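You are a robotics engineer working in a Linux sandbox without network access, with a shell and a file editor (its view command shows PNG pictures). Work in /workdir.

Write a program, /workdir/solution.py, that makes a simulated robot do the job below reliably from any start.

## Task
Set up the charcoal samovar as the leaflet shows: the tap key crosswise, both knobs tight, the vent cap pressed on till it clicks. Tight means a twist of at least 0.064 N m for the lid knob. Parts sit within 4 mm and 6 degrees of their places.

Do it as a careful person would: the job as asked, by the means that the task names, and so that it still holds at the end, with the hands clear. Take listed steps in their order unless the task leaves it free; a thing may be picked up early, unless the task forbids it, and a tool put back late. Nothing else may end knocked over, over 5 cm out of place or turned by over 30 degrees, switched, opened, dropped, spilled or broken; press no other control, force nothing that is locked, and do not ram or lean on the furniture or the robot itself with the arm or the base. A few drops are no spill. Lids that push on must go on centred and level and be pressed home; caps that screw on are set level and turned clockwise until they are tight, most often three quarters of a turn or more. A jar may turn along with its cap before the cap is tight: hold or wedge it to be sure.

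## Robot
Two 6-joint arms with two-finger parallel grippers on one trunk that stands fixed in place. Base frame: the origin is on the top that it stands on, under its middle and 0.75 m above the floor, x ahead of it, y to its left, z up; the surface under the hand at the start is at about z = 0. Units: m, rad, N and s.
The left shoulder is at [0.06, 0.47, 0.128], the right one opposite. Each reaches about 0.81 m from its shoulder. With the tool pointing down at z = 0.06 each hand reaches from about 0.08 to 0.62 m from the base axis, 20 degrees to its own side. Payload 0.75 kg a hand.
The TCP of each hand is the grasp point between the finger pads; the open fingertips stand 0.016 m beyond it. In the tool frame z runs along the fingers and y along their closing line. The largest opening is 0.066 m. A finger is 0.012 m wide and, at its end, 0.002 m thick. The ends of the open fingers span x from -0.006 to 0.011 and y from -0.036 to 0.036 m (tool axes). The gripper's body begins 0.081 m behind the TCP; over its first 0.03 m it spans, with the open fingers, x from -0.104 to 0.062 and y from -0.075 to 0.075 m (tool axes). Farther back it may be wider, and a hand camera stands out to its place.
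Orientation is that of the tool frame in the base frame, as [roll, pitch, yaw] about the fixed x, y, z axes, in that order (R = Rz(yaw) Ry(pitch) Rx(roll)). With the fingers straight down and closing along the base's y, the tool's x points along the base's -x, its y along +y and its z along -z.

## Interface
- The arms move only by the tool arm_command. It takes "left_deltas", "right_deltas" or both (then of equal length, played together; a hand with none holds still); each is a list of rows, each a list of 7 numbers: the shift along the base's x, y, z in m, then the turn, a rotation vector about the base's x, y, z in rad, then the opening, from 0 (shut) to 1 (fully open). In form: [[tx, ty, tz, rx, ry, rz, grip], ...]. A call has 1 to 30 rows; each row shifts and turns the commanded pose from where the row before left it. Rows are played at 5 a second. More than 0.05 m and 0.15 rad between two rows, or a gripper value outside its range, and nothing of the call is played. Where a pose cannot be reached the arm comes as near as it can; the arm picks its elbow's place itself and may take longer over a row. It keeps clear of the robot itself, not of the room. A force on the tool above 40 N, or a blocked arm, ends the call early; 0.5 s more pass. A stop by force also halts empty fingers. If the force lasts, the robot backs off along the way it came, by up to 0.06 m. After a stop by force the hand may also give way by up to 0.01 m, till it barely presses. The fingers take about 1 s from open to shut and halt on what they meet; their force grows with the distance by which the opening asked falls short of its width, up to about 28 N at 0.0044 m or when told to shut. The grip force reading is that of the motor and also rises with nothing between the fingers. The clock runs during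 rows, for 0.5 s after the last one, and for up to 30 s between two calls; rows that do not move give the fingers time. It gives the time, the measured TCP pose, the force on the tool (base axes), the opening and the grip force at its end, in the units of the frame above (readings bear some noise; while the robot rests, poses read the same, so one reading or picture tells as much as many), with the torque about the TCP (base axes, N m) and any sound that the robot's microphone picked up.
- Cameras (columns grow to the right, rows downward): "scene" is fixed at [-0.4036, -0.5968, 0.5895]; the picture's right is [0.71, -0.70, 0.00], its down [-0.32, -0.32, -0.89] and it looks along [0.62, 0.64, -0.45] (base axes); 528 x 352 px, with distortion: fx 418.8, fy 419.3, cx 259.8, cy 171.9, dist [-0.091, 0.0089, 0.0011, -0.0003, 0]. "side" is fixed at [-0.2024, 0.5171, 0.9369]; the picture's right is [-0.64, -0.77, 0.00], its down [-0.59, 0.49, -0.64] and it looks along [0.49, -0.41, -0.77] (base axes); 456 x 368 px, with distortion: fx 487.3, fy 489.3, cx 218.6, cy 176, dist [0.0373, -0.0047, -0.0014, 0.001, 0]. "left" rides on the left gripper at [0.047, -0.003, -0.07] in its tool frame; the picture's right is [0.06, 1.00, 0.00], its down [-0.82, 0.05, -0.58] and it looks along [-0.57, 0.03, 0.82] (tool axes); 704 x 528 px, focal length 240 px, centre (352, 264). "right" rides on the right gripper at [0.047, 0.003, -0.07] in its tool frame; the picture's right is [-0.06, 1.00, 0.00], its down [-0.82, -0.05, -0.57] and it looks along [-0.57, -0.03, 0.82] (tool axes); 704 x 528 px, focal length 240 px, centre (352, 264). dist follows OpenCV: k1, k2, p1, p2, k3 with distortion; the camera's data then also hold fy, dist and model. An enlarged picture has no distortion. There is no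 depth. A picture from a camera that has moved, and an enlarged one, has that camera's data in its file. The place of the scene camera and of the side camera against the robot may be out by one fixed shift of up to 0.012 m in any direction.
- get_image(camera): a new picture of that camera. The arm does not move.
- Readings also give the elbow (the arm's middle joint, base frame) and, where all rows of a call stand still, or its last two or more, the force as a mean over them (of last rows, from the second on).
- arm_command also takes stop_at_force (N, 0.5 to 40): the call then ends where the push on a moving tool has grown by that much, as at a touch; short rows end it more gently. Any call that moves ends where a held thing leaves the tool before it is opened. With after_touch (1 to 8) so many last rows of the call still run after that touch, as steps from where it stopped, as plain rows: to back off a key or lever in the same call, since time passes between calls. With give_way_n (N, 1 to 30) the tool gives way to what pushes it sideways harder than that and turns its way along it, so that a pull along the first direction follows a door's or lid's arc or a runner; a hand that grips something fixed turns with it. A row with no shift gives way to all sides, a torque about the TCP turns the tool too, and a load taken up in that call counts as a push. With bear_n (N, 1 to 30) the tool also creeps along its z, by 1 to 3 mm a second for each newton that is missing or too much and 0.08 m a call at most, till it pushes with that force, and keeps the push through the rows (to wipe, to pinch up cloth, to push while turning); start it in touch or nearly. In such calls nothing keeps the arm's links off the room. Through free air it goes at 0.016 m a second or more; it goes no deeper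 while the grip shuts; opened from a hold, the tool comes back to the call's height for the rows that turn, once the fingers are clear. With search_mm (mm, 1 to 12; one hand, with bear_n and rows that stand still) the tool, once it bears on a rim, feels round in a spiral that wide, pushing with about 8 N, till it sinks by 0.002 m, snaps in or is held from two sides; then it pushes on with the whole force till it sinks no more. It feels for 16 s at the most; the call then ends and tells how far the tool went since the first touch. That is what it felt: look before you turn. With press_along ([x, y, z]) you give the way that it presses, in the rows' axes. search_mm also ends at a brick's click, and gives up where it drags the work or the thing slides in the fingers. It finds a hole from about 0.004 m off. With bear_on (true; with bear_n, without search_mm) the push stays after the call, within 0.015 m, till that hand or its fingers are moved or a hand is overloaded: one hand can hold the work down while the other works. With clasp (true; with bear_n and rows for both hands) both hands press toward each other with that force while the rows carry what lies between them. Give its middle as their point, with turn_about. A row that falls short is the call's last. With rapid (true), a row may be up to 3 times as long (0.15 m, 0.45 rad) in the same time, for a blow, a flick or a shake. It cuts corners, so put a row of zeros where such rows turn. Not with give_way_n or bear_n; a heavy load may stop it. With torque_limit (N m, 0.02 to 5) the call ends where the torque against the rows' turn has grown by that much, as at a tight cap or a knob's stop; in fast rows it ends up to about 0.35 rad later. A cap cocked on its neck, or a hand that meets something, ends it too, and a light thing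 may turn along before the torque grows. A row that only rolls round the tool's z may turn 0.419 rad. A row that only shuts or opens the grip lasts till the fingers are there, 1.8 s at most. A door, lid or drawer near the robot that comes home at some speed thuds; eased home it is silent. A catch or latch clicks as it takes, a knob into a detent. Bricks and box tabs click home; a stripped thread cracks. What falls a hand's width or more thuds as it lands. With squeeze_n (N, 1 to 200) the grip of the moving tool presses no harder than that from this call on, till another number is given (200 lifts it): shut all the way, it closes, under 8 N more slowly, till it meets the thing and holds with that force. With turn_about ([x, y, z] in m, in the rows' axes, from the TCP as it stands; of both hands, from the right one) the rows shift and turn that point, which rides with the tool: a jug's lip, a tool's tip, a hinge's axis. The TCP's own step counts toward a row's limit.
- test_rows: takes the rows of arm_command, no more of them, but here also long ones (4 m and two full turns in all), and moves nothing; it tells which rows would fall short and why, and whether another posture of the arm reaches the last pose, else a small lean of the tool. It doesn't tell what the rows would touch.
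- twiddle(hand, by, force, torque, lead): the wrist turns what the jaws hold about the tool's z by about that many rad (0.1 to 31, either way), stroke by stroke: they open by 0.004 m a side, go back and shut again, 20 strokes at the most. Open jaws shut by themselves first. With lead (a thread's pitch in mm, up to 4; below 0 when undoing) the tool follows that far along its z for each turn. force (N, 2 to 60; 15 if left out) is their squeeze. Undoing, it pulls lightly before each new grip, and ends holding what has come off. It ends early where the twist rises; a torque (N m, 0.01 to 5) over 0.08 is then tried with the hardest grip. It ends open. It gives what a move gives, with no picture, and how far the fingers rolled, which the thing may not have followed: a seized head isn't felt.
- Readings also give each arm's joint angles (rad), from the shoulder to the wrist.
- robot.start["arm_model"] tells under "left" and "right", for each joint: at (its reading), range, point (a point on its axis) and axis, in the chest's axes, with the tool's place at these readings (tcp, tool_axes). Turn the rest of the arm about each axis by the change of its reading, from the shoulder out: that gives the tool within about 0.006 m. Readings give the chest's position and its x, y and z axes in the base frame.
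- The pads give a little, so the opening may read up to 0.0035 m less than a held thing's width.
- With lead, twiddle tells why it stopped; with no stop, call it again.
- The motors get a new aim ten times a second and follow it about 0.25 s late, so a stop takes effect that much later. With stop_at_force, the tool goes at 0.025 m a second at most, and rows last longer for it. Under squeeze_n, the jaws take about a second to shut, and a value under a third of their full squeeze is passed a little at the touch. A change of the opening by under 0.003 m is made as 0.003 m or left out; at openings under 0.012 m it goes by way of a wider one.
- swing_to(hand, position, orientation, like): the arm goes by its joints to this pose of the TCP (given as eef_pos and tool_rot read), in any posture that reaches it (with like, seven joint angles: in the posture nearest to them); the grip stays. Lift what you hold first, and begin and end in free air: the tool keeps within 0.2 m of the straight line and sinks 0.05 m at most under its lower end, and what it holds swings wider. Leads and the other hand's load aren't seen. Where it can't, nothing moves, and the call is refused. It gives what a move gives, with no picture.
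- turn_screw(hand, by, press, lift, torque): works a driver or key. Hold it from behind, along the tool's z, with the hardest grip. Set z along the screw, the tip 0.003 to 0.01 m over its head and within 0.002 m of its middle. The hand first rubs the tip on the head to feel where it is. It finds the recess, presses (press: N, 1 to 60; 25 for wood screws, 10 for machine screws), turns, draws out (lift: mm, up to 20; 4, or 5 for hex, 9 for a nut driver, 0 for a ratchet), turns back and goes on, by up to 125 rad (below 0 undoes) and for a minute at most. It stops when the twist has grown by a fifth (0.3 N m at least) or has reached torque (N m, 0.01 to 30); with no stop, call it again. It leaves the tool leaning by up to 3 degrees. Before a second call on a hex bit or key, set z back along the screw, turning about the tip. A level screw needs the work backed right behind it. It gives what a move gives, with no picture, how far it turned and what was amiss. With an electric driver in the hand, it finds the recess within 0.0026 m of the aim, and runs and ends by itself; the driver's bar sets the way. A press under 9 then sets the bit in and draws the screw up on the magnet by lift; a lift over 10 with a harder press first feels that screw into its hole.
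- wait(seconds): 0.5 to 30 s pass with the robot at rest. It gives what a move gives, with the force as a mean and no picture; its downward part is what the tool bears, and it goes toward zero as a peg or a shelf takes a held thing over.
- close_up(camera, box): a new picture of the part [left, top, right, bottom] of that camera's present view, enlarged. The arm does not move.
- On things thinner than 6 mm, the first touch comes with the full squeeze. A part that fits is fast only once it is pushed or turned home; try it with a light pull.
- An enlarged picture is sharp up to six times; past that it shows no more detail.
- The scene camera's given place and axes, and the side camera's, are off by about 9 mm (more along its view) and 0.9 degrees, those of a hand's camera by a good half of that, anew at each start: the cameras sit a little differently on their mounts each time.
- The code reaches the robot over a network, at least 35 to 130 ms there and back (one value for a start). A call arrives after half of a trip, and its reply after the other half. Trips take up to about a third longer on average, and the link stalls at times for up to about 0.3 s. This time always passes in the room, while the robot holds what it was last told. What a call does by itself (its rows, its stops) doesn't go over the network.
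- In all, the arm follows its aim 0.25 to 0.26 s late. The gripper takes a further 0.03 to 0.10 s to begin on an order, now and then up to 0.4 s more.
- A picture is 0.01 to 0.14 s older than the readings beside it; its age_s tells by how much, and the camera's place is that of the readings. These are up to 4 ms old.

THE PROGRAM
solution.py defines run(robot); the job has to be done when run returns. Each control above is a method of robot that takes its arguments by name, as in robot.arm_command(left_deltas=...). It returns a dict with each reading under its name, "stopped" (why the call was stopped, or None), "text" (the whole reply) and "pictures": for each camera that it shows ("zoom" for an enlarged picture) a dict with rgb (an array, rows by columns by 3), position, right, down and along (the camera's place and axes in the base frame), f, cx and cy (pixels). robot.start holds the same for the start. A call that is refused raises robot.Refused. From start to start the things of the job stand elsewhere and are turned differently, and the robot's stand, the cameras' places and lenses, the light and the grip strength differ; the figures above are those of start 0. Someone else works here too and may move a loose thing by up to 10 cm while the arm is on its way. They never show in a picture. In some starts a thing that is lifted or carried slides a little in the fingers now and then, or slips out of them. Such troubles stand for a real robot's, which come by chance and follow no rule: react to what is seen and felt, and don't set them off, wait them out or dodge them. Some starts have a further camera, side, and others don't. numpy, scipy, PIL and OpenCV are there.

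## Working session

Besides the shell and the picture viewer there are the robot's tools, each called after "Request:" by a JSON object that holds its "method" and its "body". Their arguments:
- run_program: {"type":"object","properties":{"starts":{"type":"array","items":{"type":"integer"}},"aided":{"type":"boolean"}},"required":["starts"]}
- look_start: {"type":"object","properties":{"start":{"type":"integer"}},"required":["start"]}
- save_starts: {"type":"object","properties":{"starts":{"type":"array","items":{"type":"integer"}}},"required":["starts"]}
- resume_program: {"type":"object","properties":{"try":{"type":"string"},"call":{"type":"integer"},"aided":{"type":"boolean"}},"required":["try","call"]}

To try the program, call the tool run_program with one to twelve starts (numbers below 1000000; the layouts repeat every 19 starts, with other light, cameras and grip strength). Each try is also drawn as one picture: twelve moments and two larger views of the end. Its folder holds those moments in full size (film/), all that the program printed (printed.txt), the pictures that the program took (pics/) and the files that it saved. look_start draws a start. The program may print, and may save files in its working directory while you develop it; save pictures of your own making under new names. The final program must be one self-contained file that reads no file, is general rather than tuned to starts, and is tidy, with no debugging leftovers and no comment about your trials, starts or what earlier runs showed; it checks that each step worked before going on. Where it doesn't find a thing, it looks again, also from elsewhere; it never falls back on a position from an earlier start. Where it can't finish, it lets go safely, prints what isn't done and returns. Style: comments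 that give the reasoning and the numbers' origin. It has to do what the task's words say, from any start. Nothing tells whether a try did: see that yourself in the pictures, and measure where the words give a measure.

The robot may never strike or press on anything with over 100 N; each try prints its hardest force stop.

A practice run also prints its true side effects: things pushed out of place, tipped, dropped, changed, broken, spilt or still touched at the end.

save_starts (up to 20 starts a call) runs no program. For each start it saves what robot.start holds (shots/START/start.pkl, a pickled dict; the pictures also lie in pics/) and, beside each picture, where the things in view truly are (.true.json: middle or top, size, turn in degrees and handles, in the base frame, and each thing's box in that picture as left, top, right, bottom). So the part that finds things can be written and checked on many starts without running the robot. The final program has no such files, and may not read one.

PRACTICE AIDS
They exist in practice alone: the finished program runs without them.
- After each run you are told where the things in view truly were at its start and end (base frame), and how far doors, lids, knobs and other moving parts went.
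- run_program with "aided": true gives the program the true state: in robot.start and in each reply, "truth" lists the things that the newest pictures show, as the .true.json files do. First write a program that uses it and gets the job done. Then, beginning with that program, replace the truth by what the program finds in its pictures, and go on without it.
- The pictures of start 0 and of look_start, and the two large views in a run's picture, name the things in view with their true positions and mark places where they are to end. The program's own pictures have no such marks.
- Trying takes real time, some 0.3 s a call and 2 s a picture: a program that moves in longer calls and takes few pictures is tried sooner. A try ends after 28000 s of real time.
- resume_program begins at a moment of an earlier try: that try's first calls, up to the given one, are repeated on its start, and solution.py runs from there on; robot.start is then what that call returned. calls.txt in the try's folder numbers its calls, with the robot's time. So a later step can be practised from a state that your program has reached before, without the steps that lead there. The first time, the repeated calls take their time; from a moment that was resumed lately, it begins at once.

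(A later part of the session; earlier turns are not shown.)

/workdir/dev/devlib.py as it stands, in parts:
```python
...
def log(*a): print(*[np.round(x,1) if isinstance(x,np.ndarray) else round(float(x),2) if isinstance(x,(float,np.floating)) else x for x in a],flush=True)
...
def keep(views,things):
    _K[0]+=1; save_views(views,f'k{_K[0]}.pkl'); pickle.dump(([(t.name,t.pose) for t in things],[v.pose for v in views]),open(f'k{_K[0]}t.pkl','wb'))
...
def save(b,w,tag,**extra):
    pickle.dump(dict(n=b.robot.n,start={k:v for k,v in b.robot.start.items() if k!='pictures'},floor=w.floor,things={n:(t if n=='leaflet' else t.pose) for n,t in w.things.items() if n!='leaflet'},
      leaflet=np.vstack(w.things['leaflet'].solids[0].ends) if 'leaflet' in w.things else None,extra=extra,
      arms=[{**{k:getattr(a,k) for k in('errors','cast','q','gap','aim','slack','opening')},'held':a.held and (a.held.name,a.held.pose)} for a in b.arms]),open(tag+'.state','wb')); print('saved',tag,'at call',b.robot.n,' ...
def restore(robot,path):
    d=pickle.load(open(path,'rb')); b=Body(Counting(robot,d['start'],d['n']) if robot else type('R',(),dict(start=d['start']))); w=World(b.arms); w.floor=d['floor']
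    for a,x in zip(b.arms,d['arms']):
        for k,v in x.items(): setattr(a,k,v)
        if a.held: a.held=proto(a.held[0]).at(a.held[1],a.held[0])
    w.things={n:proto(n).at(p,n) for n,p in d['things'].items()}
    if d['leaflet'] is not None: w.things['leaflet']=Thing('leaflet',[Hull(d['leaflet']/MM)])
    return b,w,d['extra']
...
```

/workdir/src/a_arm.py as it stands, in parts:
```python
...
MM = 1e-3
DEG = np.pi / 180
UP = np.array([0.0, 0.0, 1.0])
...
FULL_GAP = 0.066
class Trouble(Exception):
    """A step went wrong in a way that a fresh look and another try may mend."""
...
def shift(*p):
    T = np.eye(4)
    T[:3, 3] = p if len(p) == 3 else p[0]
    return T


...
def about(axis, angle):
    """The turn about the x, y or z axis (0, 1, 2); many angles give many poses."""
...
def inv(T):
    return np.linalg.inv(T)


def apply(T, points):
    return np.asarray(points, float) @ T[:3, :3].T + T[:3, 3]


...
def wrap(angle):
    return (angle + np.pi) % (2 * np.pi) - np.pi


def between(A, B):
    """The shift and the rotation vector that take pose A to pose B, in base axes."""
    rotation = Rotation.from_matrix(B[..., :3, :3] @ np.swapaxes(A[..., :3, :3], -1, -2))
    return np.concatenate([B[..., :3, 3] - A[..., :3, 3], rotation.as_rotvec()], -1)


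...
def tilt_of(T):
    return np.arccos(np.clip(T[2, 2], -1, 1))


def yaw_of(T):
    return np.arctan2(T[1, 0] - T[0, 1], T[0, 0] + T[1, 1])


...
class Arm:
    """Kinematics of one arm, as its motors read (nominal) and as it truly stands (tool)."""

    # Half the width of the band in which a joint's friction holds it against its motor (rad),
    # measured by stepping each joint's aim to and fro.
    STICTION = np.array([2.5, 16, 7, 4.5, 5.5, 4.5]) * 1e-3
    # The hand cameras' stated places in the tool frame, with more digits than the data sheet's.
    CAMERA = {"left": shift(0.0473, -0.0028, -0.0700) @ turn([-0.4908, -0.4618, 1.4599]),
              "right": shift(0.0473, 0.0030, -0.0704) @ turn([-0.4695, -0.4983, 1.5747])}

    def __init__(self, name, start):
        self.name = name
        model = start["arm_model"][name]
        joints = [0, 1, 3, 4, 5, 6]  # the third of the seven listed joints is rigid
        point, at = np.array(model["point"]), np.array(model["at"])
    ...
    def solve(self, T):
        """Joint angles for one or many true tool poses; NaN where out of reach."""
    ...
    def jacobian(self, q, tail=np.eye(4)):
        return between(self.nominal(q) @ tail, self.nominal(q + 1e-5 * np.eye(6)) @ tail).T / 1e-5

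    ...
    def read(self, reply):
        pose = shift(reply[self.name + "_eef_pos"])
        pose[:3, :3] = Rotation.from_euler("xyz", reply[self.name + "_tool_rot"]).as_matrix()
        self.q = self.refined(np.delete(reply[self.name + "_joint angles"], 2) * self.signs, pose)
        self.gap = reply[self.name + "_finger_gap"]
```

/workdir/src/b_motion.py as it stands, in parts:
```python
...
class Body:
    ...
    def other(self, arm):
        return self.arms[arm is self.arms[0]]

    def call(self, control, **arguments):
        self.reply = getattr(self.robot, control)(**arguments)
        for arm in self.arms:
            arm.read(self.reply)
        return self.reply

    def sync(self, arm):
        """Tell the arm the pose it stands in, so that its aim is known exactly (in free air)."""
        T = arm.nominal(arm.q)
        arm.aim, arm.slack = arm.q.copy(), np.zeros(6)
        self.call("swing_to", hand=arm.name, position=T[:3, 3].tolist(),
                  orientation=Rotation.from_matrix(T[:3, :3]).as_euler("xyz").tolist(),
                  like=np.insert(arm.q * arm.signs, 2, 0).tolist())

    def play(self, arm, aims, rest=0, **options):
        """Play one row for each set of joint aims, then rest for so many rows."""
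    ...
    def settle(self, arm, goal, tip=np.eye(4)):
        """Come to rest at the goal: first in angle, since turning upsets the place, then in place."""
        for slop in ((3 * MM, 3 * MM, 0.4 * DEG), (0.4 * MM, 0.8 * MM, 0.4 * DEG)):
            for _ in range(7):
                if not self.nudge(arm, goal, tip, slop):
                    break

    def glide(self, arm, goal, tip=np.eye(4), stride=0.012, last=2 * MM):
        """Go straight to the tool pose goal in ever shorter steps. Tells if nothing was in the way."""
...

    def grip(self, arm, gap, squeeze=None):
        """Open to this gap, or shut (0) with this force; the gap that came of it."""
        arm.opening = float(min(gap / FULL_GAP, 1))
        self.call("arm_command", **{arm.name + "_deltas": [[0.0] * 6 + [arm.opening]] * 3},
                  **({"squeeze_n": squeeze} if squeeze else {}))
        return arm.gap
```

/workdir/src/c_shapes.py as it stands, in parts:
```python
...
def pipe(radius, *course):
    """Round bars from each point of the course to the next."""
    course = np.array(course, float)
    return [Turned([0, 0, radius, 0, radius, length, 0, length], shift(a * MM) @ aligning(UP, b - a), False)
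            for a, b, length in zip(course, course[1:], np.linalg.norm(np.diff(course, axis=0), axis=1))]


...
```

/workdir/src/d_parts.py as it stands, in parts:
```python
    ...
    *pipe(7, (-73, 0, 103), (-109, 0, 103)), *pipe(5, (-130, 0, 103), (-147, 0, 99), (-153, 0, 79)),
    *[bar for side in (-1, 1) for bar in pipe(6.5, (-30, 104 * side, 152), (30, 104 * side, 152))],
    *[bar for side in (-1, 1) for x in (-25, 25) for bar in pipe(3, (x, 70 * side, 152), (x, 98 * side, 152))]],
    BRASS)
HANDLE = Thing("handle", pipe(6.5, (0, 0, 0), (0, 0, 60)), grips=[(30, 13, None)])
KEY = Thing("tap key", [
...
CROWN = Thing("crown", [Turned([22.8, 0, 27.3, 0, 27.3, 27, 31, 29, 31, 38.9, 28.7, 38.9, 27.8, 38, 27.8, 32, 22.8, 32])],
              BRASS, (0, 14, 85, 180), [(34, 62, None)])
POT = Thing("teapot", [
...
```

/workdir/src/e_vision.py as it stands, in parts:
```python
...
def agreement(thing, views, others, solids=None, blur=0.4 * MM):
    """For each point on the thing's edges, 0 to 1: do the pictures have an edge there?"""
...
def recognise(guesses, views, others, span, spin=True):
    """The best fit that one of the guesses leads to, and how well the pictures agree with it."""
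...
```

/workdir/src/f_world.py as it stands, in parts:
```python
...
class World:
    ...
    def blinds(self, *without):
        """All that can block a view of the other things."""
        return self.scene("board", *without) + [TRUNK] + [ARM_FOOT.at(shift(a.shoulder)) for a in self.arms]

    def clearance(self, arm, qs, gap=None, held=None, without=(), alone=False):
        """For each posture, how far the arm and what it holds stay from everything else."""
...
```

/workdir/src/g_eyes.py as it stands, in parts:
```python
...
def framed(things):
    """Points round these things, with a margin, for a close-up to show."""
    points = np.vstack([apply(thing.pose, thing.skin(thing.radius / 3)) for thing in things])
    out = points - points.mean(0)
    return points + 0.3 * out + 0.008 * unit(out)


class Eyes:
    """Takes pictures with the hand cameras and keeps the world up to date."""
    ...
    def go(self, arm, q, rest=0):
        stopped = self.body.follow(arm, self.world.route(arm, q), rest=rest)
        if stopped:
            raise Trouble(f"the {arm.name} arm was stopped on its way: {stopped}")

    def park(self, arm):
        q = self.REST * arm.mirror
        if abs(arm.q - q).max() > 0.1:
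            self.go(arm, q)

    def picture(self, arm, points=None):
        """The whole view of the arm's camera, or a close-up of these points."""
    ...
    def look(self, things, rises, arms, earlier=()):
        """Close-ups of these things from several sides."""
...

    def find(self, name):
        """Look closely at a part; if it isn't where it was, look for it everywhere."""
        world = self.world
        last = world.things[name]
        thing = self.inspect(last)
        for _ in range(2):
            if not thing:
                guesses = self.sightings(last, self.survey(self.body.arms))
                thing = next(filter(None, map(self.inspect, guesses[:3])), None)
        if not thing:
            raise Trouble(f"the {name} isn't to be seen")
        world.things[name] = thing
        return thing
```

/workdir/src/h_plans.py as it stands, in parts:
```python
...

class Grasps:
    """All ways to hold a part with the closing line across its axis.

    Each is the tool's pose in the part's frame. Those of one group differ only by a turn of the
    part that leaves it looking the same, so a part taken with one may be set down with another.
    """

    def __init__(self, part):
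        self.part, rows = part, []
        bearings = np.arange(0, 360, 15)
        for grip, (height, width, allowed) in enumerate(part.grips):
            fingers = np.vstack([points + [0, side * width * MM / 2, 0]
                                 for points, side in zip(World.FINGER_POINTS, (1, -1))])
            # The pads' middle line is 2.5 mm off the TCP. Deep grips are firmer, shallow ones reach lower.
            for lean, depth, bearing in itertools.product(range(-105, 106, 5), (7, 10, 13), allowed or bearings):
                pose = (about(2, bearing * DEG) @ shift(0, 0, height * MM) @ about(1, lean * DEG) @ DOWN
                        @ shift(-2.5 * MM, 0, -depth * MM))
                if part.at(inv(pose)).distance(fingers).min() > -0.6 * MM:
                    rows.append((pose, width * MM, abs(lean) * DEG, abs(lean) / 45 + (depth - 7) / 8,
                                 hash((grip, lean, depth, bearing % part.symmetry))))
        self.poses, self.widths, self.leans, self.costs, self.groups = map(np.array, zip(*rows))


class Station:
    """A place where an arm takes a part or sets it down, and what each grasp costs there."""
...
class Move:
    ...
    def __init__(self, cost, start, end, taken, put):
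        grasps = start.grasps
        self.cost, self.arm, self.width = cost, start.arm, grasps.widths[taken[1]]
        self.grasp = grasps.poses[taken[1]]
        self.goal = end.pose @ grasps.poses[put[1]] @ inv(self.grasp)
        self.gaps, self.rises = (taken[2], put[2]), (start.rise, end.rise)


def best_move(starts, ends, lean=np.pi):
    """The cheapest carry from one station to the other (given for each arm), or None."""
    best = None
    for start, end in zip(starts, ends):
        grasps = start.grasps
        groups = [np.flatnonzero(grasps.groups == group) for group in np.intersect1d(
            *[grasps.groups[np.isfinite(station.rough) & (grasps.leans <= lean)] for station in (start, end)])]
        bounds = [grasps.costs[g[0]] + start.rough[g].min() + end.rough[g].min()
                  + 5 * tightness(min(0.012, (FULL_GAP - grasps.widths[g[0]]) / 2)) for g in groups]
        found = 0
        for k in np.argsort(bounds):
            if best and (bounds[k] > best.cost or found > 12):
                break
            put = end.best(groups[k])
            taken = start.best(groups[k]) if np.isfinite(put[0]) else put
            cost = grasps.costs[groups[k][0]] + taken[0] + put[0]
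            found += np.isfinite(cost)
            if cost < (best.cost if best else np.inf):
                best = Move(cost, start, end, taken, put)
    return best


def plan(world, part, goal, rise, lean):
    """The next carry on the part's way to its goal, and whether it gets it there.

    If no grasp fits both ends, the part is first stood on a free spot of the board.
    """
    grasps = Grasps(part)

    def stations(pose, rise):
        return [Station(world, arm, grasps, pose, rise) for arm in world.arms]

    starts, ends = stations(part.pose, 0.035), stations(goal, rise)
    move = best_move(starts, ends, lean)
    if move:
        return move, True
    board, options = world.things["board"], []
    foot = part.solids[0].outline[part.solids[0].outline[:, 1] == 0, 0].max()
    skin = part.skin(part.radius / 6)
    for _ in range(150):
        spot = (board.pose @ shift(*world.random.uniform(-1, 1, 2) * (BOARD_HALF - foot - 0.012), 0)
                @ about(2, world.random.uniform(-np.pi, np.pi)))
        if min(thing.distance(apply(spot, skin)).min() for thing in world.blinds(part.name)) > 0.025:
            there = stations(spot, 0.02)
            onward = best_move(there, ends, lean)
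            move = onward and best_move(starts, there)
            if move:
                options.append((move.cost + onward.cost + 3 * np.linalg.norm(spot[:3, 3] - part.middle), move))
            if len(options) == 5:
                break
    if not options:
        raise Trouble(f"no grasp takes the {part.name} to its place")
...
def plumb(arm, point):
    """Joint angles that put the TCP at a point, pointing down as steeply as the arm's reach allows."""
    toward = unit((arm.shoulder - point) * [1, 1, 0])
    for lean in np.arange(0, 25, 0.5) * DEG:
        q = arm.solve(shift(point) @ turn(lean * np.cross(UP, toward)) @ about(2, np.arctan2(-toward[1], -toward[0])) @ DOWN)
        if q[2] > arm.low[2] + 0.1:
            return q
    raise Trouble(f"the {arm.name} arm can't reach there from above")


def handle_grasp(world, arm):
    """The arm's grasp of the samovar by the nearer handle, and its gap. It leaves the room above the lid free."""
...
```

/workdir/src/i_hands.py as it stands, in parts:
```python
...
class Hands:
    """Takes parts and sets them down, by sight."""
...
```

Request:
{"method": "resume_program", "body": {"try": "023_start0", "call": 469, "aided": true}}

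```text
start 0: the program ran to its end; ended at 1129 s after 163 calls; force stops 0; side effects: sam knob2 is still touched; sam body is still touched; picture: runs/024_start0/film.png
truly, at the start (base frame, m): tap key middle [0.225, 0.125, 0.039], turned -117.0 degrees; ring lid middle [0.335, 0.197, 0.023], turned -90.0 degrees; samovar crown middle [0.198, 0.25, 0.028], turned -17.0 degrees; small teapot middle [0.359, -0.255, 0.046], turned 51.0 degrees; small teapot lid middle [0.169, -0.298, 0.024], turned -36.0 degrees; lid knob middle [0.223, -0.223, 0.021], turned -19.0 degrees; lid knob middle [0.145, -0.211, 0.021], turned 110.0 degrees; steam vent cap middle [0.118, 0.107, 0.01], turned -134.0 degrees; charcoal samovar middle [0.269, -0.025, 0.125], turned -90.0 degrees; tea board middle [0.275, -0.025, 0.017], turned -90.0 degrees; charcoal samovar leaflet middle [0.539, 0.28, 0.133], turned -91.0 degrees
truly, at the end (base frame, m): tap key middle [0.191, -0.029, 0.131], turned -91.0 degrees; ring lid middle [0.312, -0.025, 0.202], turned -95.0 degrees; samovar crown middle [0.199, 0.249, 0.028], turned -17.0 degrees; small teapot middle [0.361, -0.26, 0.046], turned 65.0 degrees; small teapot lid middle [0.169, -0.299, 0.024], turned -36.0 degrees; lid knob middle [0.224, -0.222, 0.02], turned 53.0 degrees; lid knob middle [0.307, -0.079, 0.214], turned -94.0 degrees; steam vent cap middle [0.118, 0.107, 0.01], turned -143.0 degrees; charcoal samovar middle [0.27, -0.027, 0.125], turned -89.0 degrees; tea board middle [0.276, -0.026, 0.017], turned -90.0 degrees; charcoal samovar leaflet middle [0.539, 0.28, 0.133], turned -91.0 degrees
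 -28, 125, -89)] [ 0.8  0.9 -0.7]
4 q6 50 lag 2 tq 20 23.2  [(310, -26, 202, -87), (313, -80, 214, -19), (270, -28, 125, -89)] [ 0.9  0.9 -0.7]
5 q6 54 lag 9 tq 7 23.2  [(310, -26, 202, -87), (313, -80, 214, -23), (270, -28, 125, -89)] [ 1.   0.9 -0.8]
6 q6 59 lag 5 tq 23 23.2  [(310, -26, 202, -87), (313, -80, 214, -28), (270, -28, 125, -89)] [ 1.   1.  -0.8]
7 q6 64 lag 1 tq 27 23.2  [(310, -26, 202, -87), (313, -80, 214, -32), (270, -28, 125, -89)] [ 1.1  1.1 -0.7]
8 q6 68 lag 4 tq 43 23.2  [(310, -26, 202, -87), (313, -80, 214, -37), (270, -28, 125, -89)] [ 0.9  1.3 -0.8]
9 q6 73 lag 5 tq 27 23.2  [(310, -26, 202, -87), (313, -80, 214, -41), (270, -28, 125, -89)] [ 0.9  1.2 -0.9]
10 q6 77 lag 3 tq 37 23.2  [(310, -26, 202, -87), (312, -80, 214, -46), (270, -28, 125, -89)] [ 1.1  1.2 -0.8]
11 q6 82 lag 6 tq 33 23.2  [(310, -26, 202, -87), (313, -80, 214, -51), (270, -28, 125, -89)] [ 1.1  1.1 -0.8]
12 q6 86 lag 8 tq 13 23.2  [(310, -26, 202, -87), (313, -80, 214, -55), (270, -28, 125, -89)] [ 1.2  1.2 -0.7]
13 q6 91 lag 1 tq 57 23.2  [(310, -26, 202, -87), (312, -80, 214, -60), (270, -28, 125, -89)] [ 1.1  1.2 -0.8]
14 q6 95 lag 7 tq 77 23.2  [(310, -26, 202, -87), (313, -80, 214, -64), (270, -28, 125, -89)] [ 1.2  1.  -0.9]
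15 q6 100 lag 11 tq 107 23.2  [(310, -26, 202, -87), (313, -80, 214, -69), (270, -28, 125, -89)] [ 1.4  1.  -0.8]
16 q6 104 lag 10 tq 153 23.2  [(310, -26, 202, -88), (312, -80, 214, -73), (270, -28, 125, -89)] [ 0.7  0.7 -1. ]
17 q6 109 lag 9 tq 127 23.2  [(310, -26, 202, -88), (312, -80, 214, -78), (270, -28, 125, -89)] [ 0.9  0.8 -0.9]
18 q6 113 lag 13 tq 150 23.2  [(310, -26, 202, -88), (312, -80, 214, -82), (270, -28, 125, -89)] [ 0.9  0.8 -0.9]
19 q6 118 lag 8 tq 147 23.2  [(310, -25, 202, -89), (312, -79, 214, -87), (270, -28, 125, -89)] [ 0.6  1.  -1. ]
20 q6 122 lag 16 tq 220 23.2  [(311, -25, 202, -90), (311, -79, 214, -89), (270, -28, 125, -89)] [ 0.6  1.1 -1.1]
21 q6 127 lag 13 tq 213 23.2  [(312, -25, 202, -91), (311, -79, 214, -90), (270, -28, 125, -89)] [ 0.6  1.1 -1.1]
22 q6 132 lag 16 tq 220 23.2  [(312, -25, 202, -92), (310, -79, 214, -91), (270, -27, 125, -89)] [ 0.7  0.9 -1.2]
23 q6 136 lag 20 tq 237 23.2  [(312, -25, 202, -92), (309, -79, 214, -92), (270, -27, 125, -89)] [ 0.5  1.  -1.1]
24 q6 141 lag 18 tq 287 23.2  [(312, -25, 202, -94), (308, -79, 214, -93), (270, -27, 125, -89)] [-0.1  1.  -0.9]
25 q6 145 lag 15 tq 220 23.2  [(312, -25, 202, -95), (307, -79, 214, -94), (270, -27, 125, -89)] [-0.3  0.8 -0.9]
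```

```bash
cd /workdir
python3 - <<'E'
def sub(f,a,b):
    s=open(f).read(); assert s.count(a)==1,(f,a,s.count(a)); open(f,'w').write(s.replace(a,b))
sub('src/d_parts.py','pipe(6.5, (-30, 104','pipe(8, (-30, 104')
sub('src/d_parts.py','pipe(6.5, (0, 0, 0), (0, 0, 60)), grips=[(30, 13, None)])','pipe(8, (0, 0, 0), (0, 0, 60)), grips=[(30, 16, None)])')
sub('src/d_parts.py','[(34, 62, None)])','[(34, 62, None), (16, 54.6, None)])')
E
cat > solution.py <<'E'
import sys; sys.path.insert(0,'/workdir/dev')
from devlib import *
def run(robot):
    b,w,_=restore(robot,'/workdir/runs/017_start0/knob1set.state'); e=Eyes(b,w); h=Hands(b,w,e); rng=np.random.default_rng(0)
    for arm in b.arms:
        e.park(b.other(arm)); q=plumb(arm,np.array([.25,.2*np.sign(arm.shoulder[1]),.33])); e.go(arm,q,rest=2); A=[];B=[]
        for k in range(14):
            if k%4==0: b.sync(arm)
            b.play(arm,[arm.aim+rng.choice([-1,1],6)*arm.STICTION*rng.uniform(1,3,6)],rest=3)
            r=b.reply; W=np.r_[r.get(arm.name+'_mean force',r[arm.name+'_contact_force']),r[arm.name+'_ft_torque']]
            A.append(arm.aim-arm.q); B.append(-arm.jacobian(arm.q).T@W)
        A,B=np.array(A),np.array(B); K=(A*B).sum(0)/(A*A).sum(0); print(arm.name,'K',K,'lag',A.std(0)*1e3,'tau',B.std(0),'res',(B-K*A).std(0))
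    V=e.look([w.things['samovar']],(20,40),b.arms); keep(V,[w.things['samovar']])
E
```

```text
(no output)
```

Request:
{"method": "resume_program", "body": {"try": "017_start0", "call": 440}}

```text
start 0: the program ran to its end; ended at 936 s after 44 calls; force stops 0; side effects: none; picture: runs/025_start0/film.png
truly, at the start (base frame, m): tap key middle [0.225, 0.125, 0.039], turned -117.0 degrees; ring lid middle [0.335, 0.197, 0.023], turned -90.0 degrees; samovar crown middle [0.198, 0.25, 0.028], turned -17.0 degrees; small teapot middle [0.359, -0.255, 0.046], turned 51.0 degrees; small teapot lid middle [0.169, -0.298, 0.024], turned -36.0 degrees; lid knob middle [0.223, -0.223, 0.021], turned -19.0 degrees; lid knob middle [0.145, -0.211, 0.021], turned 110.0 degrees; steam vent cap middle [0.118, 0.107, 0.01], turned -134.0 degrees; charcoal samovar middle [0.269, -0.025, 0.125], turned -90.0 degrees; tea board middle [0.275, -0.025, 0.017], turned -90.0 degrees; charcoal samovar leaflet middle [0.539, 0.28, 0.133], turned -91.0 degrees
truly, at the end (base frame, m): tap key middle [0.19, -0.028, 0.131], turned -91.0 degrees; ring lid middle [0.311, -0.027, 0.202], turned -89.0 degrees; samovar crown middle [0.198, 0.25, 0.028], turned -17.0 degrees; small teapot middle [0.36, -0.26, 0.046], turned 65.0 degrees; small teapot lid middle [0.169, -0.298, 0.024], turned -36.0 degrees; lid knob middle [0.224, -0.222, 0.02], turned 53.0 degrees; lid knob middle [0.312, -0.081, 0.217], turned -88.0 degrees; steam vent cap middle [0.118, 0.107, 0.01], turned -142.0 degrees; charcoal samovar middle [0.269, -0.026, 0.125], turned -89.0 degrees; tea board middle [0.275, -0.025, 0.017], turned -90.0 degrees; charcoal samovar leaflet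 middle [0.539, 0.28, 0.133], turned -91.0 degrees
left K [ 18.83  31.34 183.38  15.51 -47.8    1.04] lag [ 3.56 17.4   5.93  3.58  4.36  2.77] tau [0.16 0.99 1.99 0.11 1.16 0.03] res [0.15 0.75 1.45 0.09 1.13 0.03]
right K [ 28.08  35.84 182.59  10.11  57.88   1.72] lag [ 3.6  14.05  7.31  2.96  3.79  3.55] tau [0.16 1.31 2.07 0.1  1.02 0.04] res [0.12 0.97 1.49 0.09 0.97 0.04]
```

```bash
cd /workdir; python3 - <<'E'
def sub(f,a,b):
    s=open(f).read(); assert s.count(a)==1,(f,a,s.count(a)); open(f,'w').write(s.replace(a,b))
sub('src/a_arm.py','''    # The hand cameras' stated''','''    STIFFNESS = np.array([43, 265, 227, 10, 37, 13])  # N m/rad
    # The hand cameras' stated''')
sub('src/b_motion.py','''    def grip(self''','''    def roll(self, arm, angle, pace=0.14, **options):
        """Turn only the last joint, to this angle, by pace (rad) a row. Tells what stopped it, if anything."""
        aims = np.tile(arm.aim, (int(abs(angle - arm.aim[5]) / pace) + 2, 1))
        aims[:, 5] = np.linspace(arm.aim[5], angle, len(aims))
        slack = arm.slack
        stopped = self.play(arm, aims[1:], rest=1, **options)
        if not stopped:
            arm.slack[:5] = slack[:5]
        return stopped

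    def grip(self''')
# eyes
sub('src/g_eyes.py','''    def find(self, name):''','''    def locate(self, part, base, views):
        """The part and how sure that is, measured against the thing (named) that it sits on or is to go on.

        Each picture is first shifted so that it agrees on that thing, so the arms' errors drop out.
        """
        world = self.world
        others = [*world.blinds(base, part.name), part]
        anchor = world.things[base] = fit(world.things[base], views, others, (4, 3, 2, 1.2), doubt=(2 * MM, 1 * DEG))
        for view in views:
            there = fit(anchor, [view], others, (1.5, 1), doubt=(0.7 * MM, 0.15 * DEG))
            view.shift(anchor.pose @ inv(there.pose))
        seen, merit = recognise([part], views, world.blinds(part.name), (0.007,) * 3, spin=False)
        log(' locate', part.name, between(part.pose, seen.pose) * 1e3, merit, 'base', agreement(anchor, views, others).mean())
        keep(views, [anchor, seen])
        return seen, merit

    def find(self, name):''')
s=open('src/h_plans.py').read()
s=s.replace("def best_move(starts, ends, lean=np.pi):","def best_move(starts, ends):").replace("np.isfinite(station.rough) & (grasps.leans <= lean)]","np.isfinite(station.rough)]").replace("goal, rise, lean):","goal, rise):").replace("ends, lean)","ends)")
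s=s.replace("rows.append((pose, width * MM, abs(lean) * DEG, abs(lean)","rows.append((pose, width * MM, abs(lean)").replace("self.poses, self.widths, self.leans, self.costs","self.poses, self.widths, self.costs")
s=s.replace("        self.gaps, self.rises = (taken[2], put[2]), (start.rise, end.rise)\n","        self.origin, self.gaps = start.pose, (taken[2], put[2])\n")
s=s.replace("starts, ends = stations(part.pose, 0.035), stations(goal, rise)","starts, ends = stations(part.pose, LIFT), stations(goal, rise)").replace("stations(spot, 0.02)","stations(spot, LIFT)")
s=s.replace('''class Grasps:''','''LIFT = 0.035  # a part first goes straight up by this much: the key's stem clears its stand


class Seat:
    """Where a part belongs: on which thing, and where in that thing's frame.

    The last depth of the way down leads it in. All parts stand parallel to the samovar.
    """

    def __init__(self, base, offset, depth):
        self.base, self.offset, self.depth = base, offset, depth
        self.rise = depth + 0.012

    def pose(self, world):
        samovar = world.things[SAMOVAR.name].pose
        return shift(apply(world.things[self.base].pose, self.offset) - samovar[:3, 3]) @ samovar


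class Grasps:''',1)
open('src/h_plans.py','w').write(s)
E
cat > src/i_hands.py <<'E'


# ---------------------------------------------------------------- taking and setting down

class Hands:
    """Takes parts, sets them down, screws and presses them, all by sight."""

    def __init__(self, body, world, eyes):
        self.body, self.world, self.eyes = body, world, eyes

    def reach(self, arm, pose):
        """Go to a tool pose by a clear way."""
        q = arm.solve(pose)
        if not np.isfinite(q).all():
            raise Trouble(f"the {arm.name} arm can't reach there")
        self.eyes.go(arm, q, rest=2)

    def sight(self, arm, part):
        """The part as this arm's own camera sees it from close by: what is left of the arm's errors drops out."""
        view = self.eyes.picture(arm, framed([part]))
        others = self.world.blinds(part.name)
        seen = fit(part, [view], others, (3, 2, 1), doubt=(0.7 * MM, 0.5 * DEG))
        log(' sight', part.name, between(part.pose, seen.pose) * 1e3, agreement(seen, [view], others).mean())
        if agreement(seen, [view], others).mean() < 0.35:
            keep([view], [seen])
            raise Trouble(f"the {part.name} is no longer where it was")
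        return seen

    def clasp(self, arm, part, grasp, gap):
        """Close the fingers on a part. Returns it, with its pose in the tool frame."""
        body, back = self.body, shift(0, 0, -Station.BACK)
        body.grip(arm, gap)
        self.reach(arm, part.pose @ grasp @ back)
        body.settle(arm, part.pose @ grasp @ back)
        part = self.sight(arm, part)
        if not body.glide(arm, part.pose @ grasp):
            raise Trouble(f"the fingers met something on their way to the {part.name}")
        body.settle(arm, part.pose @ grasp)
        log(' at', between(arm.tool(), part.pose @ grasp) * 1e3)
        held = inv(arm.tool()) @ part.pose
        body.grip(arm, 0)
        log(' gap', arm.gap * 1e3)
        return part.at(shift(0, -apply(held, part.centre)[1], 0) @ held)  # the jaws centre it

    def withdraw(self, arm, gap):
        """Open the fingers and draw them back."""
        if arm.held:
            self.world.things[arm.held.name] = arm.held.at(arm.tool() @ arm.held.pose)
            arm.held = None
        self.body.grip(arm, gap)
        self.body.glide(arm, arm.tool() @ shift(0, 0, -Station.BACK), last=5 * MM)

    def take(self, part, move):
        body, arm = self.body, move.arm
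        self.eyes.park(body.other(arm))
        held = self.clasp(arm, part, move.grasp, move.gaps[0])
        if not -5 * MM < arm.gap - move.width < 2 * MM:
            raise Trouble(f"the {part.name} wasn't gripped")
        arm.held = held
        del self.world.things[part.name]
        body.glide(arm, shift(0, 0, LIFT) @ arm.tool(), held.pose, last=6 * MM)

    def measure(self, arm, seat, rises):
        """See, with both hands' cameras, how the part sits in the fingers and where its seat is."""
        other = self.body.other(arm)
        part = arm.held.at(arm.tool() @ arm.held.pose)
        shown = [part, part.at(seat.pose(self.world))]
        own = self.eyes.picture(arm, framed(shown))
        views = [own] + self.eyes.look(shown, rises, [other], [own])
        self.eyes.park(other)
        seen, merit = self.eyes.locate(part, seat.base, views)
        if merit < 0.35:
            raise Trouble(f"the {part.name} isn't in the hand as it should be")
        arm.held = seen.at(inv(arm.tool()) @ seen.pose)

    def put(self, move, seat):
        """Set the held part down in its seat, and let go only once it is seen to be in."""
        body, world, arm = self.body, self.world, move.arm
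        spin = inv(seat.pose(world)) @ move.goal

        def tool(height):
            goal = seat.pose(world) @ spin @ shift(0, 0, height)
            if arm.held.round:  # how it is spun in the hand doesn't matter
                goal = goal @ about(2, yaw_of(move.grasp @ arm.held.pose))
            return goal @ inv(arm.held.pose)

        self.reach(arm, tool(seat.rise))
        for _ in range(3):
            body.settle(arm, tool(seat.depth + 0.007), arm.held.pose)
            self.measure(arm, seat, (20, 20))
            body.settle(arm, tool(seat.depth + 0.004), arm.held.pose)
            log(' hover', between(arm.tool() @ arm.held.pose, tool(seat.depth + 0.004) @ arm.held.pose) * 1e3)
            there = body.glide(arm, tool(-0.001), arm.held.pose, stride=3 * MM)
            log(' down', there, between(arm.tool() @ arm.held.pose, tool(0) @ arm.held.pose) * 1e3)
            self.measure(arm, seat, (20,))
            miss = between(seat.pose(world), arm.tool() @ arm.held.pose)
            log(' miss', miss * 1e3)
            if miss[2] < np.clip(0.4 * seat.depth, 2 * MM, 4 * MM) and np.hypot(*miss[:2]) < 3.5 * MM:
                return self.withdraw(arm, move.gaps[1])
            body.glide(arm, shift(0, 0, seat.depth + 0.007 - miss[2]) @ arm.tool(), arm.held.pose, last=4 * MM)
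        raise Trouble(f"the {arm.held.name} doesn't go in")

    def steady(self, part):
        """Have one hand hold the samovar's handle; returns the other arm, which is nearer to the part.

        The samovar is light and tall: 1.5 N sideways at its lid tip it over.
        """
        worker, holder = sorted(self.body.arms, key=lambda arm: np.linalg.norm(arm.shoulder - part.middle))
        self.eyes.park(worker)
        self.clasp(holder, self.world.things[SAMOVAR.name], *handle_grasp(self.world, holder))
        if not 0.011 < holder.gap < 0.019:
            raise Trouble("the samovar's handle wasn't gripped")
        return worker

    def hover(self, arm, part, height, roll):
        """Point the open hand down at a part on the lid from above. Returns the joint angles that
        put the TCP at this height over its underside."""
        def posture(part, height):
            return np.r_[plumb(arm, apply(part.pose, [0, 0, height]))[:5], roll]

        self.body.grip(arm, 0.04)
        self.eyes.go(arm, posture(part, height + 0.025), rest=2)
        self.body.settle(arm, arm.tool(posture(part, height + 0.025)))
        return posture(self.sight(arm, part), height)

    def rise(self, arm):
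        q = np.r_[plumb(arm, arm.tool()[:3, 3] + 0.028 * UP)[:5], arm.q[5]]
        self.body.glide(arm, arm.tool(q), last=5 * MM)

    def screw(self, knob):
        """Turn a knob that stands on its stud till it is tight."""
        body, arm = self.body, self.steady(knob)
        low, high = stroke_range(self.world, arm, knob)
        q = self.hover(arm, knob, 0.032, (low + high) / 2)
        body.glide(arm, arm.tool(q))

        def stroke(first, last, pace, twist):
            body.grip(arm, 0.031)
            body.roll(arm, first)
            body.settle(arm, arm.tool(np.r_[q[:5], first]))
            if not 0.02 < body.grip(arm, 0) < 0.027:
                raise Trouble(f"the {knob.name} isn't between the fingers")
            stopped = body.roll(arm, last, pace, torque_limit=twist)
            log('  stroke', arm.q[5] - first, body.reply[arm.name + '_ft_torque'][2], stopped and stopped[-60:], between(arm.tool(q), arm.tool())[:3] * 1e3)
            return stopped

        # The knob runs freely for four turns. Its twist rises over the last half radian, to 0.1 N m,
        # and then it stops dead; the pads slip at 0.2 N m, before the thread comes to harm.
        turned, tight = 0, False
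        while not tight and turned < 40:
            stopped = stroke(low, high, 0.1, 0.05)
            turned += max(arm.q[5] - low, 1)
            tight = stopped and stroke((low + high) / 2 - 0.3, (low + high) / 2 + 0.3, 0.025, 0.12)
        body.grip(arm, 0.036)
        self.rise(arm)
        self.withdraw(body.other(arm), 0.04)
        if not tight:
            raise Trouble(f"the {knob.name} doesn't get tight")

    def press(self, cap):
        """Press the cap, which stands on the vent, till it clicks."""
        body, arm = self.body, self.steady(cap)
        top = 0.022 + 0.016  # the TCP's height with the fingertips on the cap
        q = self.hover(arm, cap, top, plumb(arm, cap.middle)[5])
        body.grip(arm, 0)
        body.glide(arm, arm.tool(q) @ shift(-2.5 * MM, 0, -3 * MM))
        body.settle(arm, arm.tool(q) @ shift(-2.5 * MM, 0, -3 * MM))
        body.glide(arm, arm.tool(q) @ shift(-2.5 * MM, 0, 0))
        touch, first = arm.aim, arm.tool()
        for force in range(3, 36, 3):
            # The joints are springs: this much more aim gives a push that is straight down.
            aim = touch + arm.jacobian(arm.q)[:3].T @ (-force * UP) / arm.STIFFNESS
            stopped = body.play(arm, [aim], rest=3)
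            log('  press', force, stopped, body.reply[arm.name + '_contact_force'], between(first, arm.tool()) * 1e3, (arm.aim - arm.q) * 1e3, body.reply['text'].split('1.0]]')[-1].strip())
            clicked = "click" in body.reply["text"]
            if stopped or clicked or np.linalg.norm(between(first, arm.tool())[:3]) > 0.014:
                break
        body.play(arm, np.linspace(arm.aim, touch, 5)[1:], rest=1)
        self.rise(arm)
        self.withdraw(body.other(arm), 0.04)
        if not clicked:
            raise Trouble("the vent cap doesn't click")
E
python3 - <<'E'
def sub(f,a,b):
    s=open(f).read(); assert s.count(a)==1,(f,a,s.count(a)); open(f,'w').write(s.replace(a,b))
sub('/workdir/src/b_motion.py','''    def grip(self, arm, gap, squeeze=None):
        """Open to this gap, or shut (0) with this force; the gap that came of it."""
        arm.opening = float(min(gap / FULL_GAP, 1))
        self.call("arm_command", **{arm.name + "_deltas": [[0.0] * 6 + [arm.opening]] * 3},
                  **({"squeeze_n": squeeze} if squeeze else {}))
''','''    def grip(self, arm, gap):
        """Open to this gap, or shut (0); the gap that came of it."""
        arm.opening = float(min(gap / FULL_GAP, 1))
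        self.call("arm_command", **{arm.name + "_deltas": [[0.0] * 6 + [arm.opening]] * 3}, squeeze_n=28)
''')
open('/workdir/src/h_plans.py','a').write('''

def stroke_range(world, arm, knob):
    """The widest range of the wrist's roll in which fingers round the knob pass the chimney and all else."""
    rolls = np.arange(-2.6, 2.61, 0.1)
    qs = np.c_[np.tile(plumb(arm, apply(knob.pose, [0, 0, 0.03]))[:5], (len(rolls), 1)), rolls]
    free = world.clearance(arm, qs, 0.031, without=[knob.name]) > 3.5 * MM
    runs = [run for run in np.split(rolls[free], np.flatnonzero(np.diff(rolls[free]) > 0.15) + 1) if len(run) > 7]
    if not runs:
        raise Trouble(f"the {arm.name} hand has no room to turn the {knob.name}")
    return max(runs, key=lambda run: len(run) - 3 * abs(run.mean()))[[0, -1]]
''')
E
cat > src/j_job.py <<'E'


# ---------------------------------------------------------------- the job

KNOBS = [KNOB.at(np.eye(4), "first knob"), KNOB.at(np.eye(4), "second knob")]


class Job:
    """The leaflet's steps, each checked by sight before the next begins."""

    def __init__(self, body, world):
        self.body, self.world = body, world
        self.eyes = Eyes(body, world)
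        self.hands = Hands(body, world, self.eyes)

    def miss(self, name, seat):
        """Look at a part that should be in its seat: its shift, tilt and turn from there."""
        world = self.world
        part = world.things[name]
        views = self.eyes.look([part], (40, 25, 25), [min(self.body.arms, key=lambda arm: np.linalg.norm(arm.shoulder - part.middle))])
        seen, merit = self.eyes.locate(part, seat.base, views)
        if merit < SURE:
            raise Trouble(f"the {name} isn't seen in its place")
        world.things[name] = seen
        miss = inv(seat.pose(world)) @ seen.pose
        turned = 0 if part.round else wrap(yaw_of(miss) * 360 / part.symmetry) * part.symmetry / 360
        log('check', name, miss[:3, 3] * 1e3, tilt_of(miss) / DEG, turned / DEG)
        return miss[:3, 3], tilt_of(miss), turned

    def carry(self, name, seat):
        """Bring a part from wherever it lies to its seat."""
        world, final = self.world, False
        while not final:
            part = self.eyes.find(name)
            move, final = plan(world, part, seat.pose(world), seat.rise)
            log(name, move.arm.name, final, move.cost, 'lean', np.arccos(-move.grasp[2, 2]) / DEG, np.array(move.gaps) * 1e3)
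            self.hands.take(part, move)
            self.hands.put(move, seat if final else Seat(BOARD.name, (inv(world.things[BOARD.name].pose) @ move.goal)[:3, 3], 0))
E
cat > solution.py <<'E'
import sys; sys.path.insert(0,'/workdir/dev')
from devlib import *
def run(robot):
    b,w,_=restore(robot,'/workdir/runs/017_start0/knob1set.state'); j=Job(b,w); h=j.hands
    h.screw(w.things['first knob']); j.miss('first knob',Seat('ring lid',(0,-STUD,.011),0)); j.miss('ring lid',Seat('samovar',(0,0,.179),0)); save(b,w,'knob1')
    s=Seat('ring lid',(0,STUD,.0145),.007); j.carry('second knob',s); j.miss('second knob',s); save(b,w,'knob2set')
    h.screw(w.things['second knob']); j.miss('second knob',Seat('ring lid',(0,STUD,.011),0)); j.miss('ring lid',Seat('samovar',(0,0,.179),0)); save(b,w,'knob2')
    s=Seat('ring lid',(-VENT,0,.014),.0063); j.carry('vent cap',s); j.miss('vent cap',s); save(b,w,'capset')
E
```

```text
(no output)
```

Request:
{"method": "resume_program", "body": {"try": "017_start0", "call": 440}}

```text
start 0: the program ran to its end; ended at 1922 s after 550 calls; force stops 0; side effects: none; picture: runs/026_start0/film.png
truly, at the start (base frame, m): tap key middle [0.225, 0.125, 0.039], turned -117.0 degrees; ring lid middle [0.335, 0.197, 0.023], turned -90.0 degrees; samovar crown middle [0.198, 0.25, 0.028], turned -17.0 degrees; small teapot middle [0.359, -0.255, 0.046], turned 51.0 degrees; small teapot lid middle [0.169, -0.298, 0.024], turned -36.0 degrees; lid knob middle [0.223, -0.223, 0.021], turned -19.0 degrees; lid knob middle [0.145, -0.211, 0.021], turned 110.0 degrees; steam vent cap middle [0.118, 0.107, 0.01], turned -134.0 degrees; charcoal samovar middle [0.269, -0.025, 0.125], turned -90.0 degrees; tea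 board middle [0.275, -0.025, 0.017], turned -90.0 degrees; charcoal samovar leaflet middle [0.539, 0.28, 0.133], turned -91.0 degrees
truly, at the end (base frame, m): tap key middle [0.191, -0.028, 0.131], turned -91.0 degrees; ring lid middle [0.31, -0.025, 0.202], turned -99.0 degrees; samovar crown middle [0.199, 0.25, 0.028], turned -17.0 degrees; small teapot middle [0.361, -0.26, 0.046], turned 65.0 degrees; small teapot lid middle [0.17, -0.298, 0.024], turned -36.0 degrees; lid knob middle [0.319, 0.028, 0.214], turned 149.0 degrees; lid knob middle [0.302, -0.079, 0.214], turned -98.0 degrees; steam vent cap middle [0.259, -0.017, 0.21], turned 171.0 degrees; charcoal samovar middle [0.271, -0.026, 0.125], turned -89.0 degrees; tea board middle [0.276, -0.025, 0.017], turned -90.0 degrees; charcoal samovar leaflet middle [0.539, 0.28, 0.133], turned -91.0 degrees
.3  0.1] 0.2 0.0
 locate ring lid [  0.1   0.3  -0.1   5.5  -0.  -88.9] 0.69 base 0.53
check ring lid [ 1.3 -0.1  0.8] 0.32 -4.53
saved knob1 at call 624 t 1227.4
second knob right True 4.08 lean 75.0 [55. 41.]
 sight second knob [-0.2  0.2 -0.3 -0.3 -0.8 -0.4] 0.78
 at [-0.8  0.2  2.1 -9.2 -3.4  0.9]
 gap 23.2
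 locate second knob [ 1.1  0.5 -0.  -9.8 16.   0.1] 0.7 base 0.82
 hover [ 0.6  0.2 -0.3  2.7 -0.   9.2]
 down False [-0.5 -0.5 -0.8 -3.3  4.7  4.4]
 locate second knob [-0.4 -0.8 -0.7 -6.1 15.9  0.1] 0.77 base 0.82
 miss [   0.3   -0.1   -0.2   -5.    10.4 -271.2]
 locate second knob [  0.6   0.5   0.2   1.1 -11.4   0. ] 0.79 base 0.82
check second knob [ 0.5 -0.3 -0.2] 0.09 0.0
saved knob2set at call 695 t 1358.3
 sight samovar [ 0.5  0.5  0.   7.2 -2.2 -2.5] 0.47
 at [ 0.1  0.  -0.   4.9  3.4  4.4]
 gap 15.6
 sight second knob [-0.1 -0.2 -0.8 -1.2 -0.1  0. ] 0.69
  stroke 1.59 0.02 None [-0.2  0.8  4.3]
  stroke 1.59 0.03 None [0.4 0.2 3.6]
  stroke 1.59 0.09 None [0.6 0.2 5.6]
  stroke 1.59 0.01 None [-0.9  3.   1.9]
  stroke 1.59 0.03 None [-2.3 -0.1 -0.9]
  stroke 1.6 0.07 None [0.3 2.9 6.5]
  stroke 1.59 0.02 None [-0.8  0.7  8.3]
  stroke 1.59 0.06 None [-0.6  0.9  0.3]
  stroke 1.59 -0.02 None [ 0.6 -1.1  1. ]
  stroke 1.59 0.02 None [0.5 1.5 5.5]
  stroke 1.59 0.05 None [-0.3  0.6 -1.9]
  stroke 1.59 0.05 None [-0.   0.9  0.2]
  stroke 1.59 0.02 None [0.3 0.2 2.9]
  stroke 1.6 0.1 None [0.4 0.3 0.1]
  stroke 1.59 0.06 None [-2.7  2.4 13.6]
  stroke 1.36 -0.06 the amount asked; the commanded pose is now the measured one [-1.2 -1.2  3.9]
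  stroke 0.24 0.0 the amount asked; the commanded pose is now the measured one [ 2.4  0.2 -0.4]
 locate second knob [  2.9   0.4  -3.4   4.9 -14.4   0. ] 0.77 base 0.83
check second knob [ 5.5 -0.8  0. ] 0.85 0.0
 locate ring lid [  -0.    -0.1    0.3   -4.3   -9.8 -113.8] 0.69 base 0.58
check ring lid [-1.1 -0.3  0.4] 0.16 -11.32
saved knob2 at call 935 t 1811.2
vent cap left True 4.89 lean 70.0 [32.9 32.9]
 sight vent cap [-0.3 -0.  -0.3 -0.2 -1.2 -2.2] 0.85
 at [ 0.4  0.2  0.1 -3.  -5.  -2.3]
 gap 16.0
 locate vent cap [-0.3 -0.1 -1.2  4.2 21.7  0.1] 0.79 base 0.83
 hover [ -0.1  -0.    0.3   3.4   7.6 -14.3]
 down True [  0.5   0.3   0.1  -4.5   1.5 -24.6]
 locate vent cap [-0.4  0.  -0.8 10.   7.1  0. ] 0.76 base 0.8
 miss [  -0.6   -0.4   -1.5   13.4    9.  -500.9]
 locate vent cap [ 0.2 -0.3 -0.4 -9.3 -9.3 -0.1] 0.85 base 0.84
check vent cap [-0.5 -0.5 -1.7] 0.36 0.0
saved capset at call 990 t 1921.9
```

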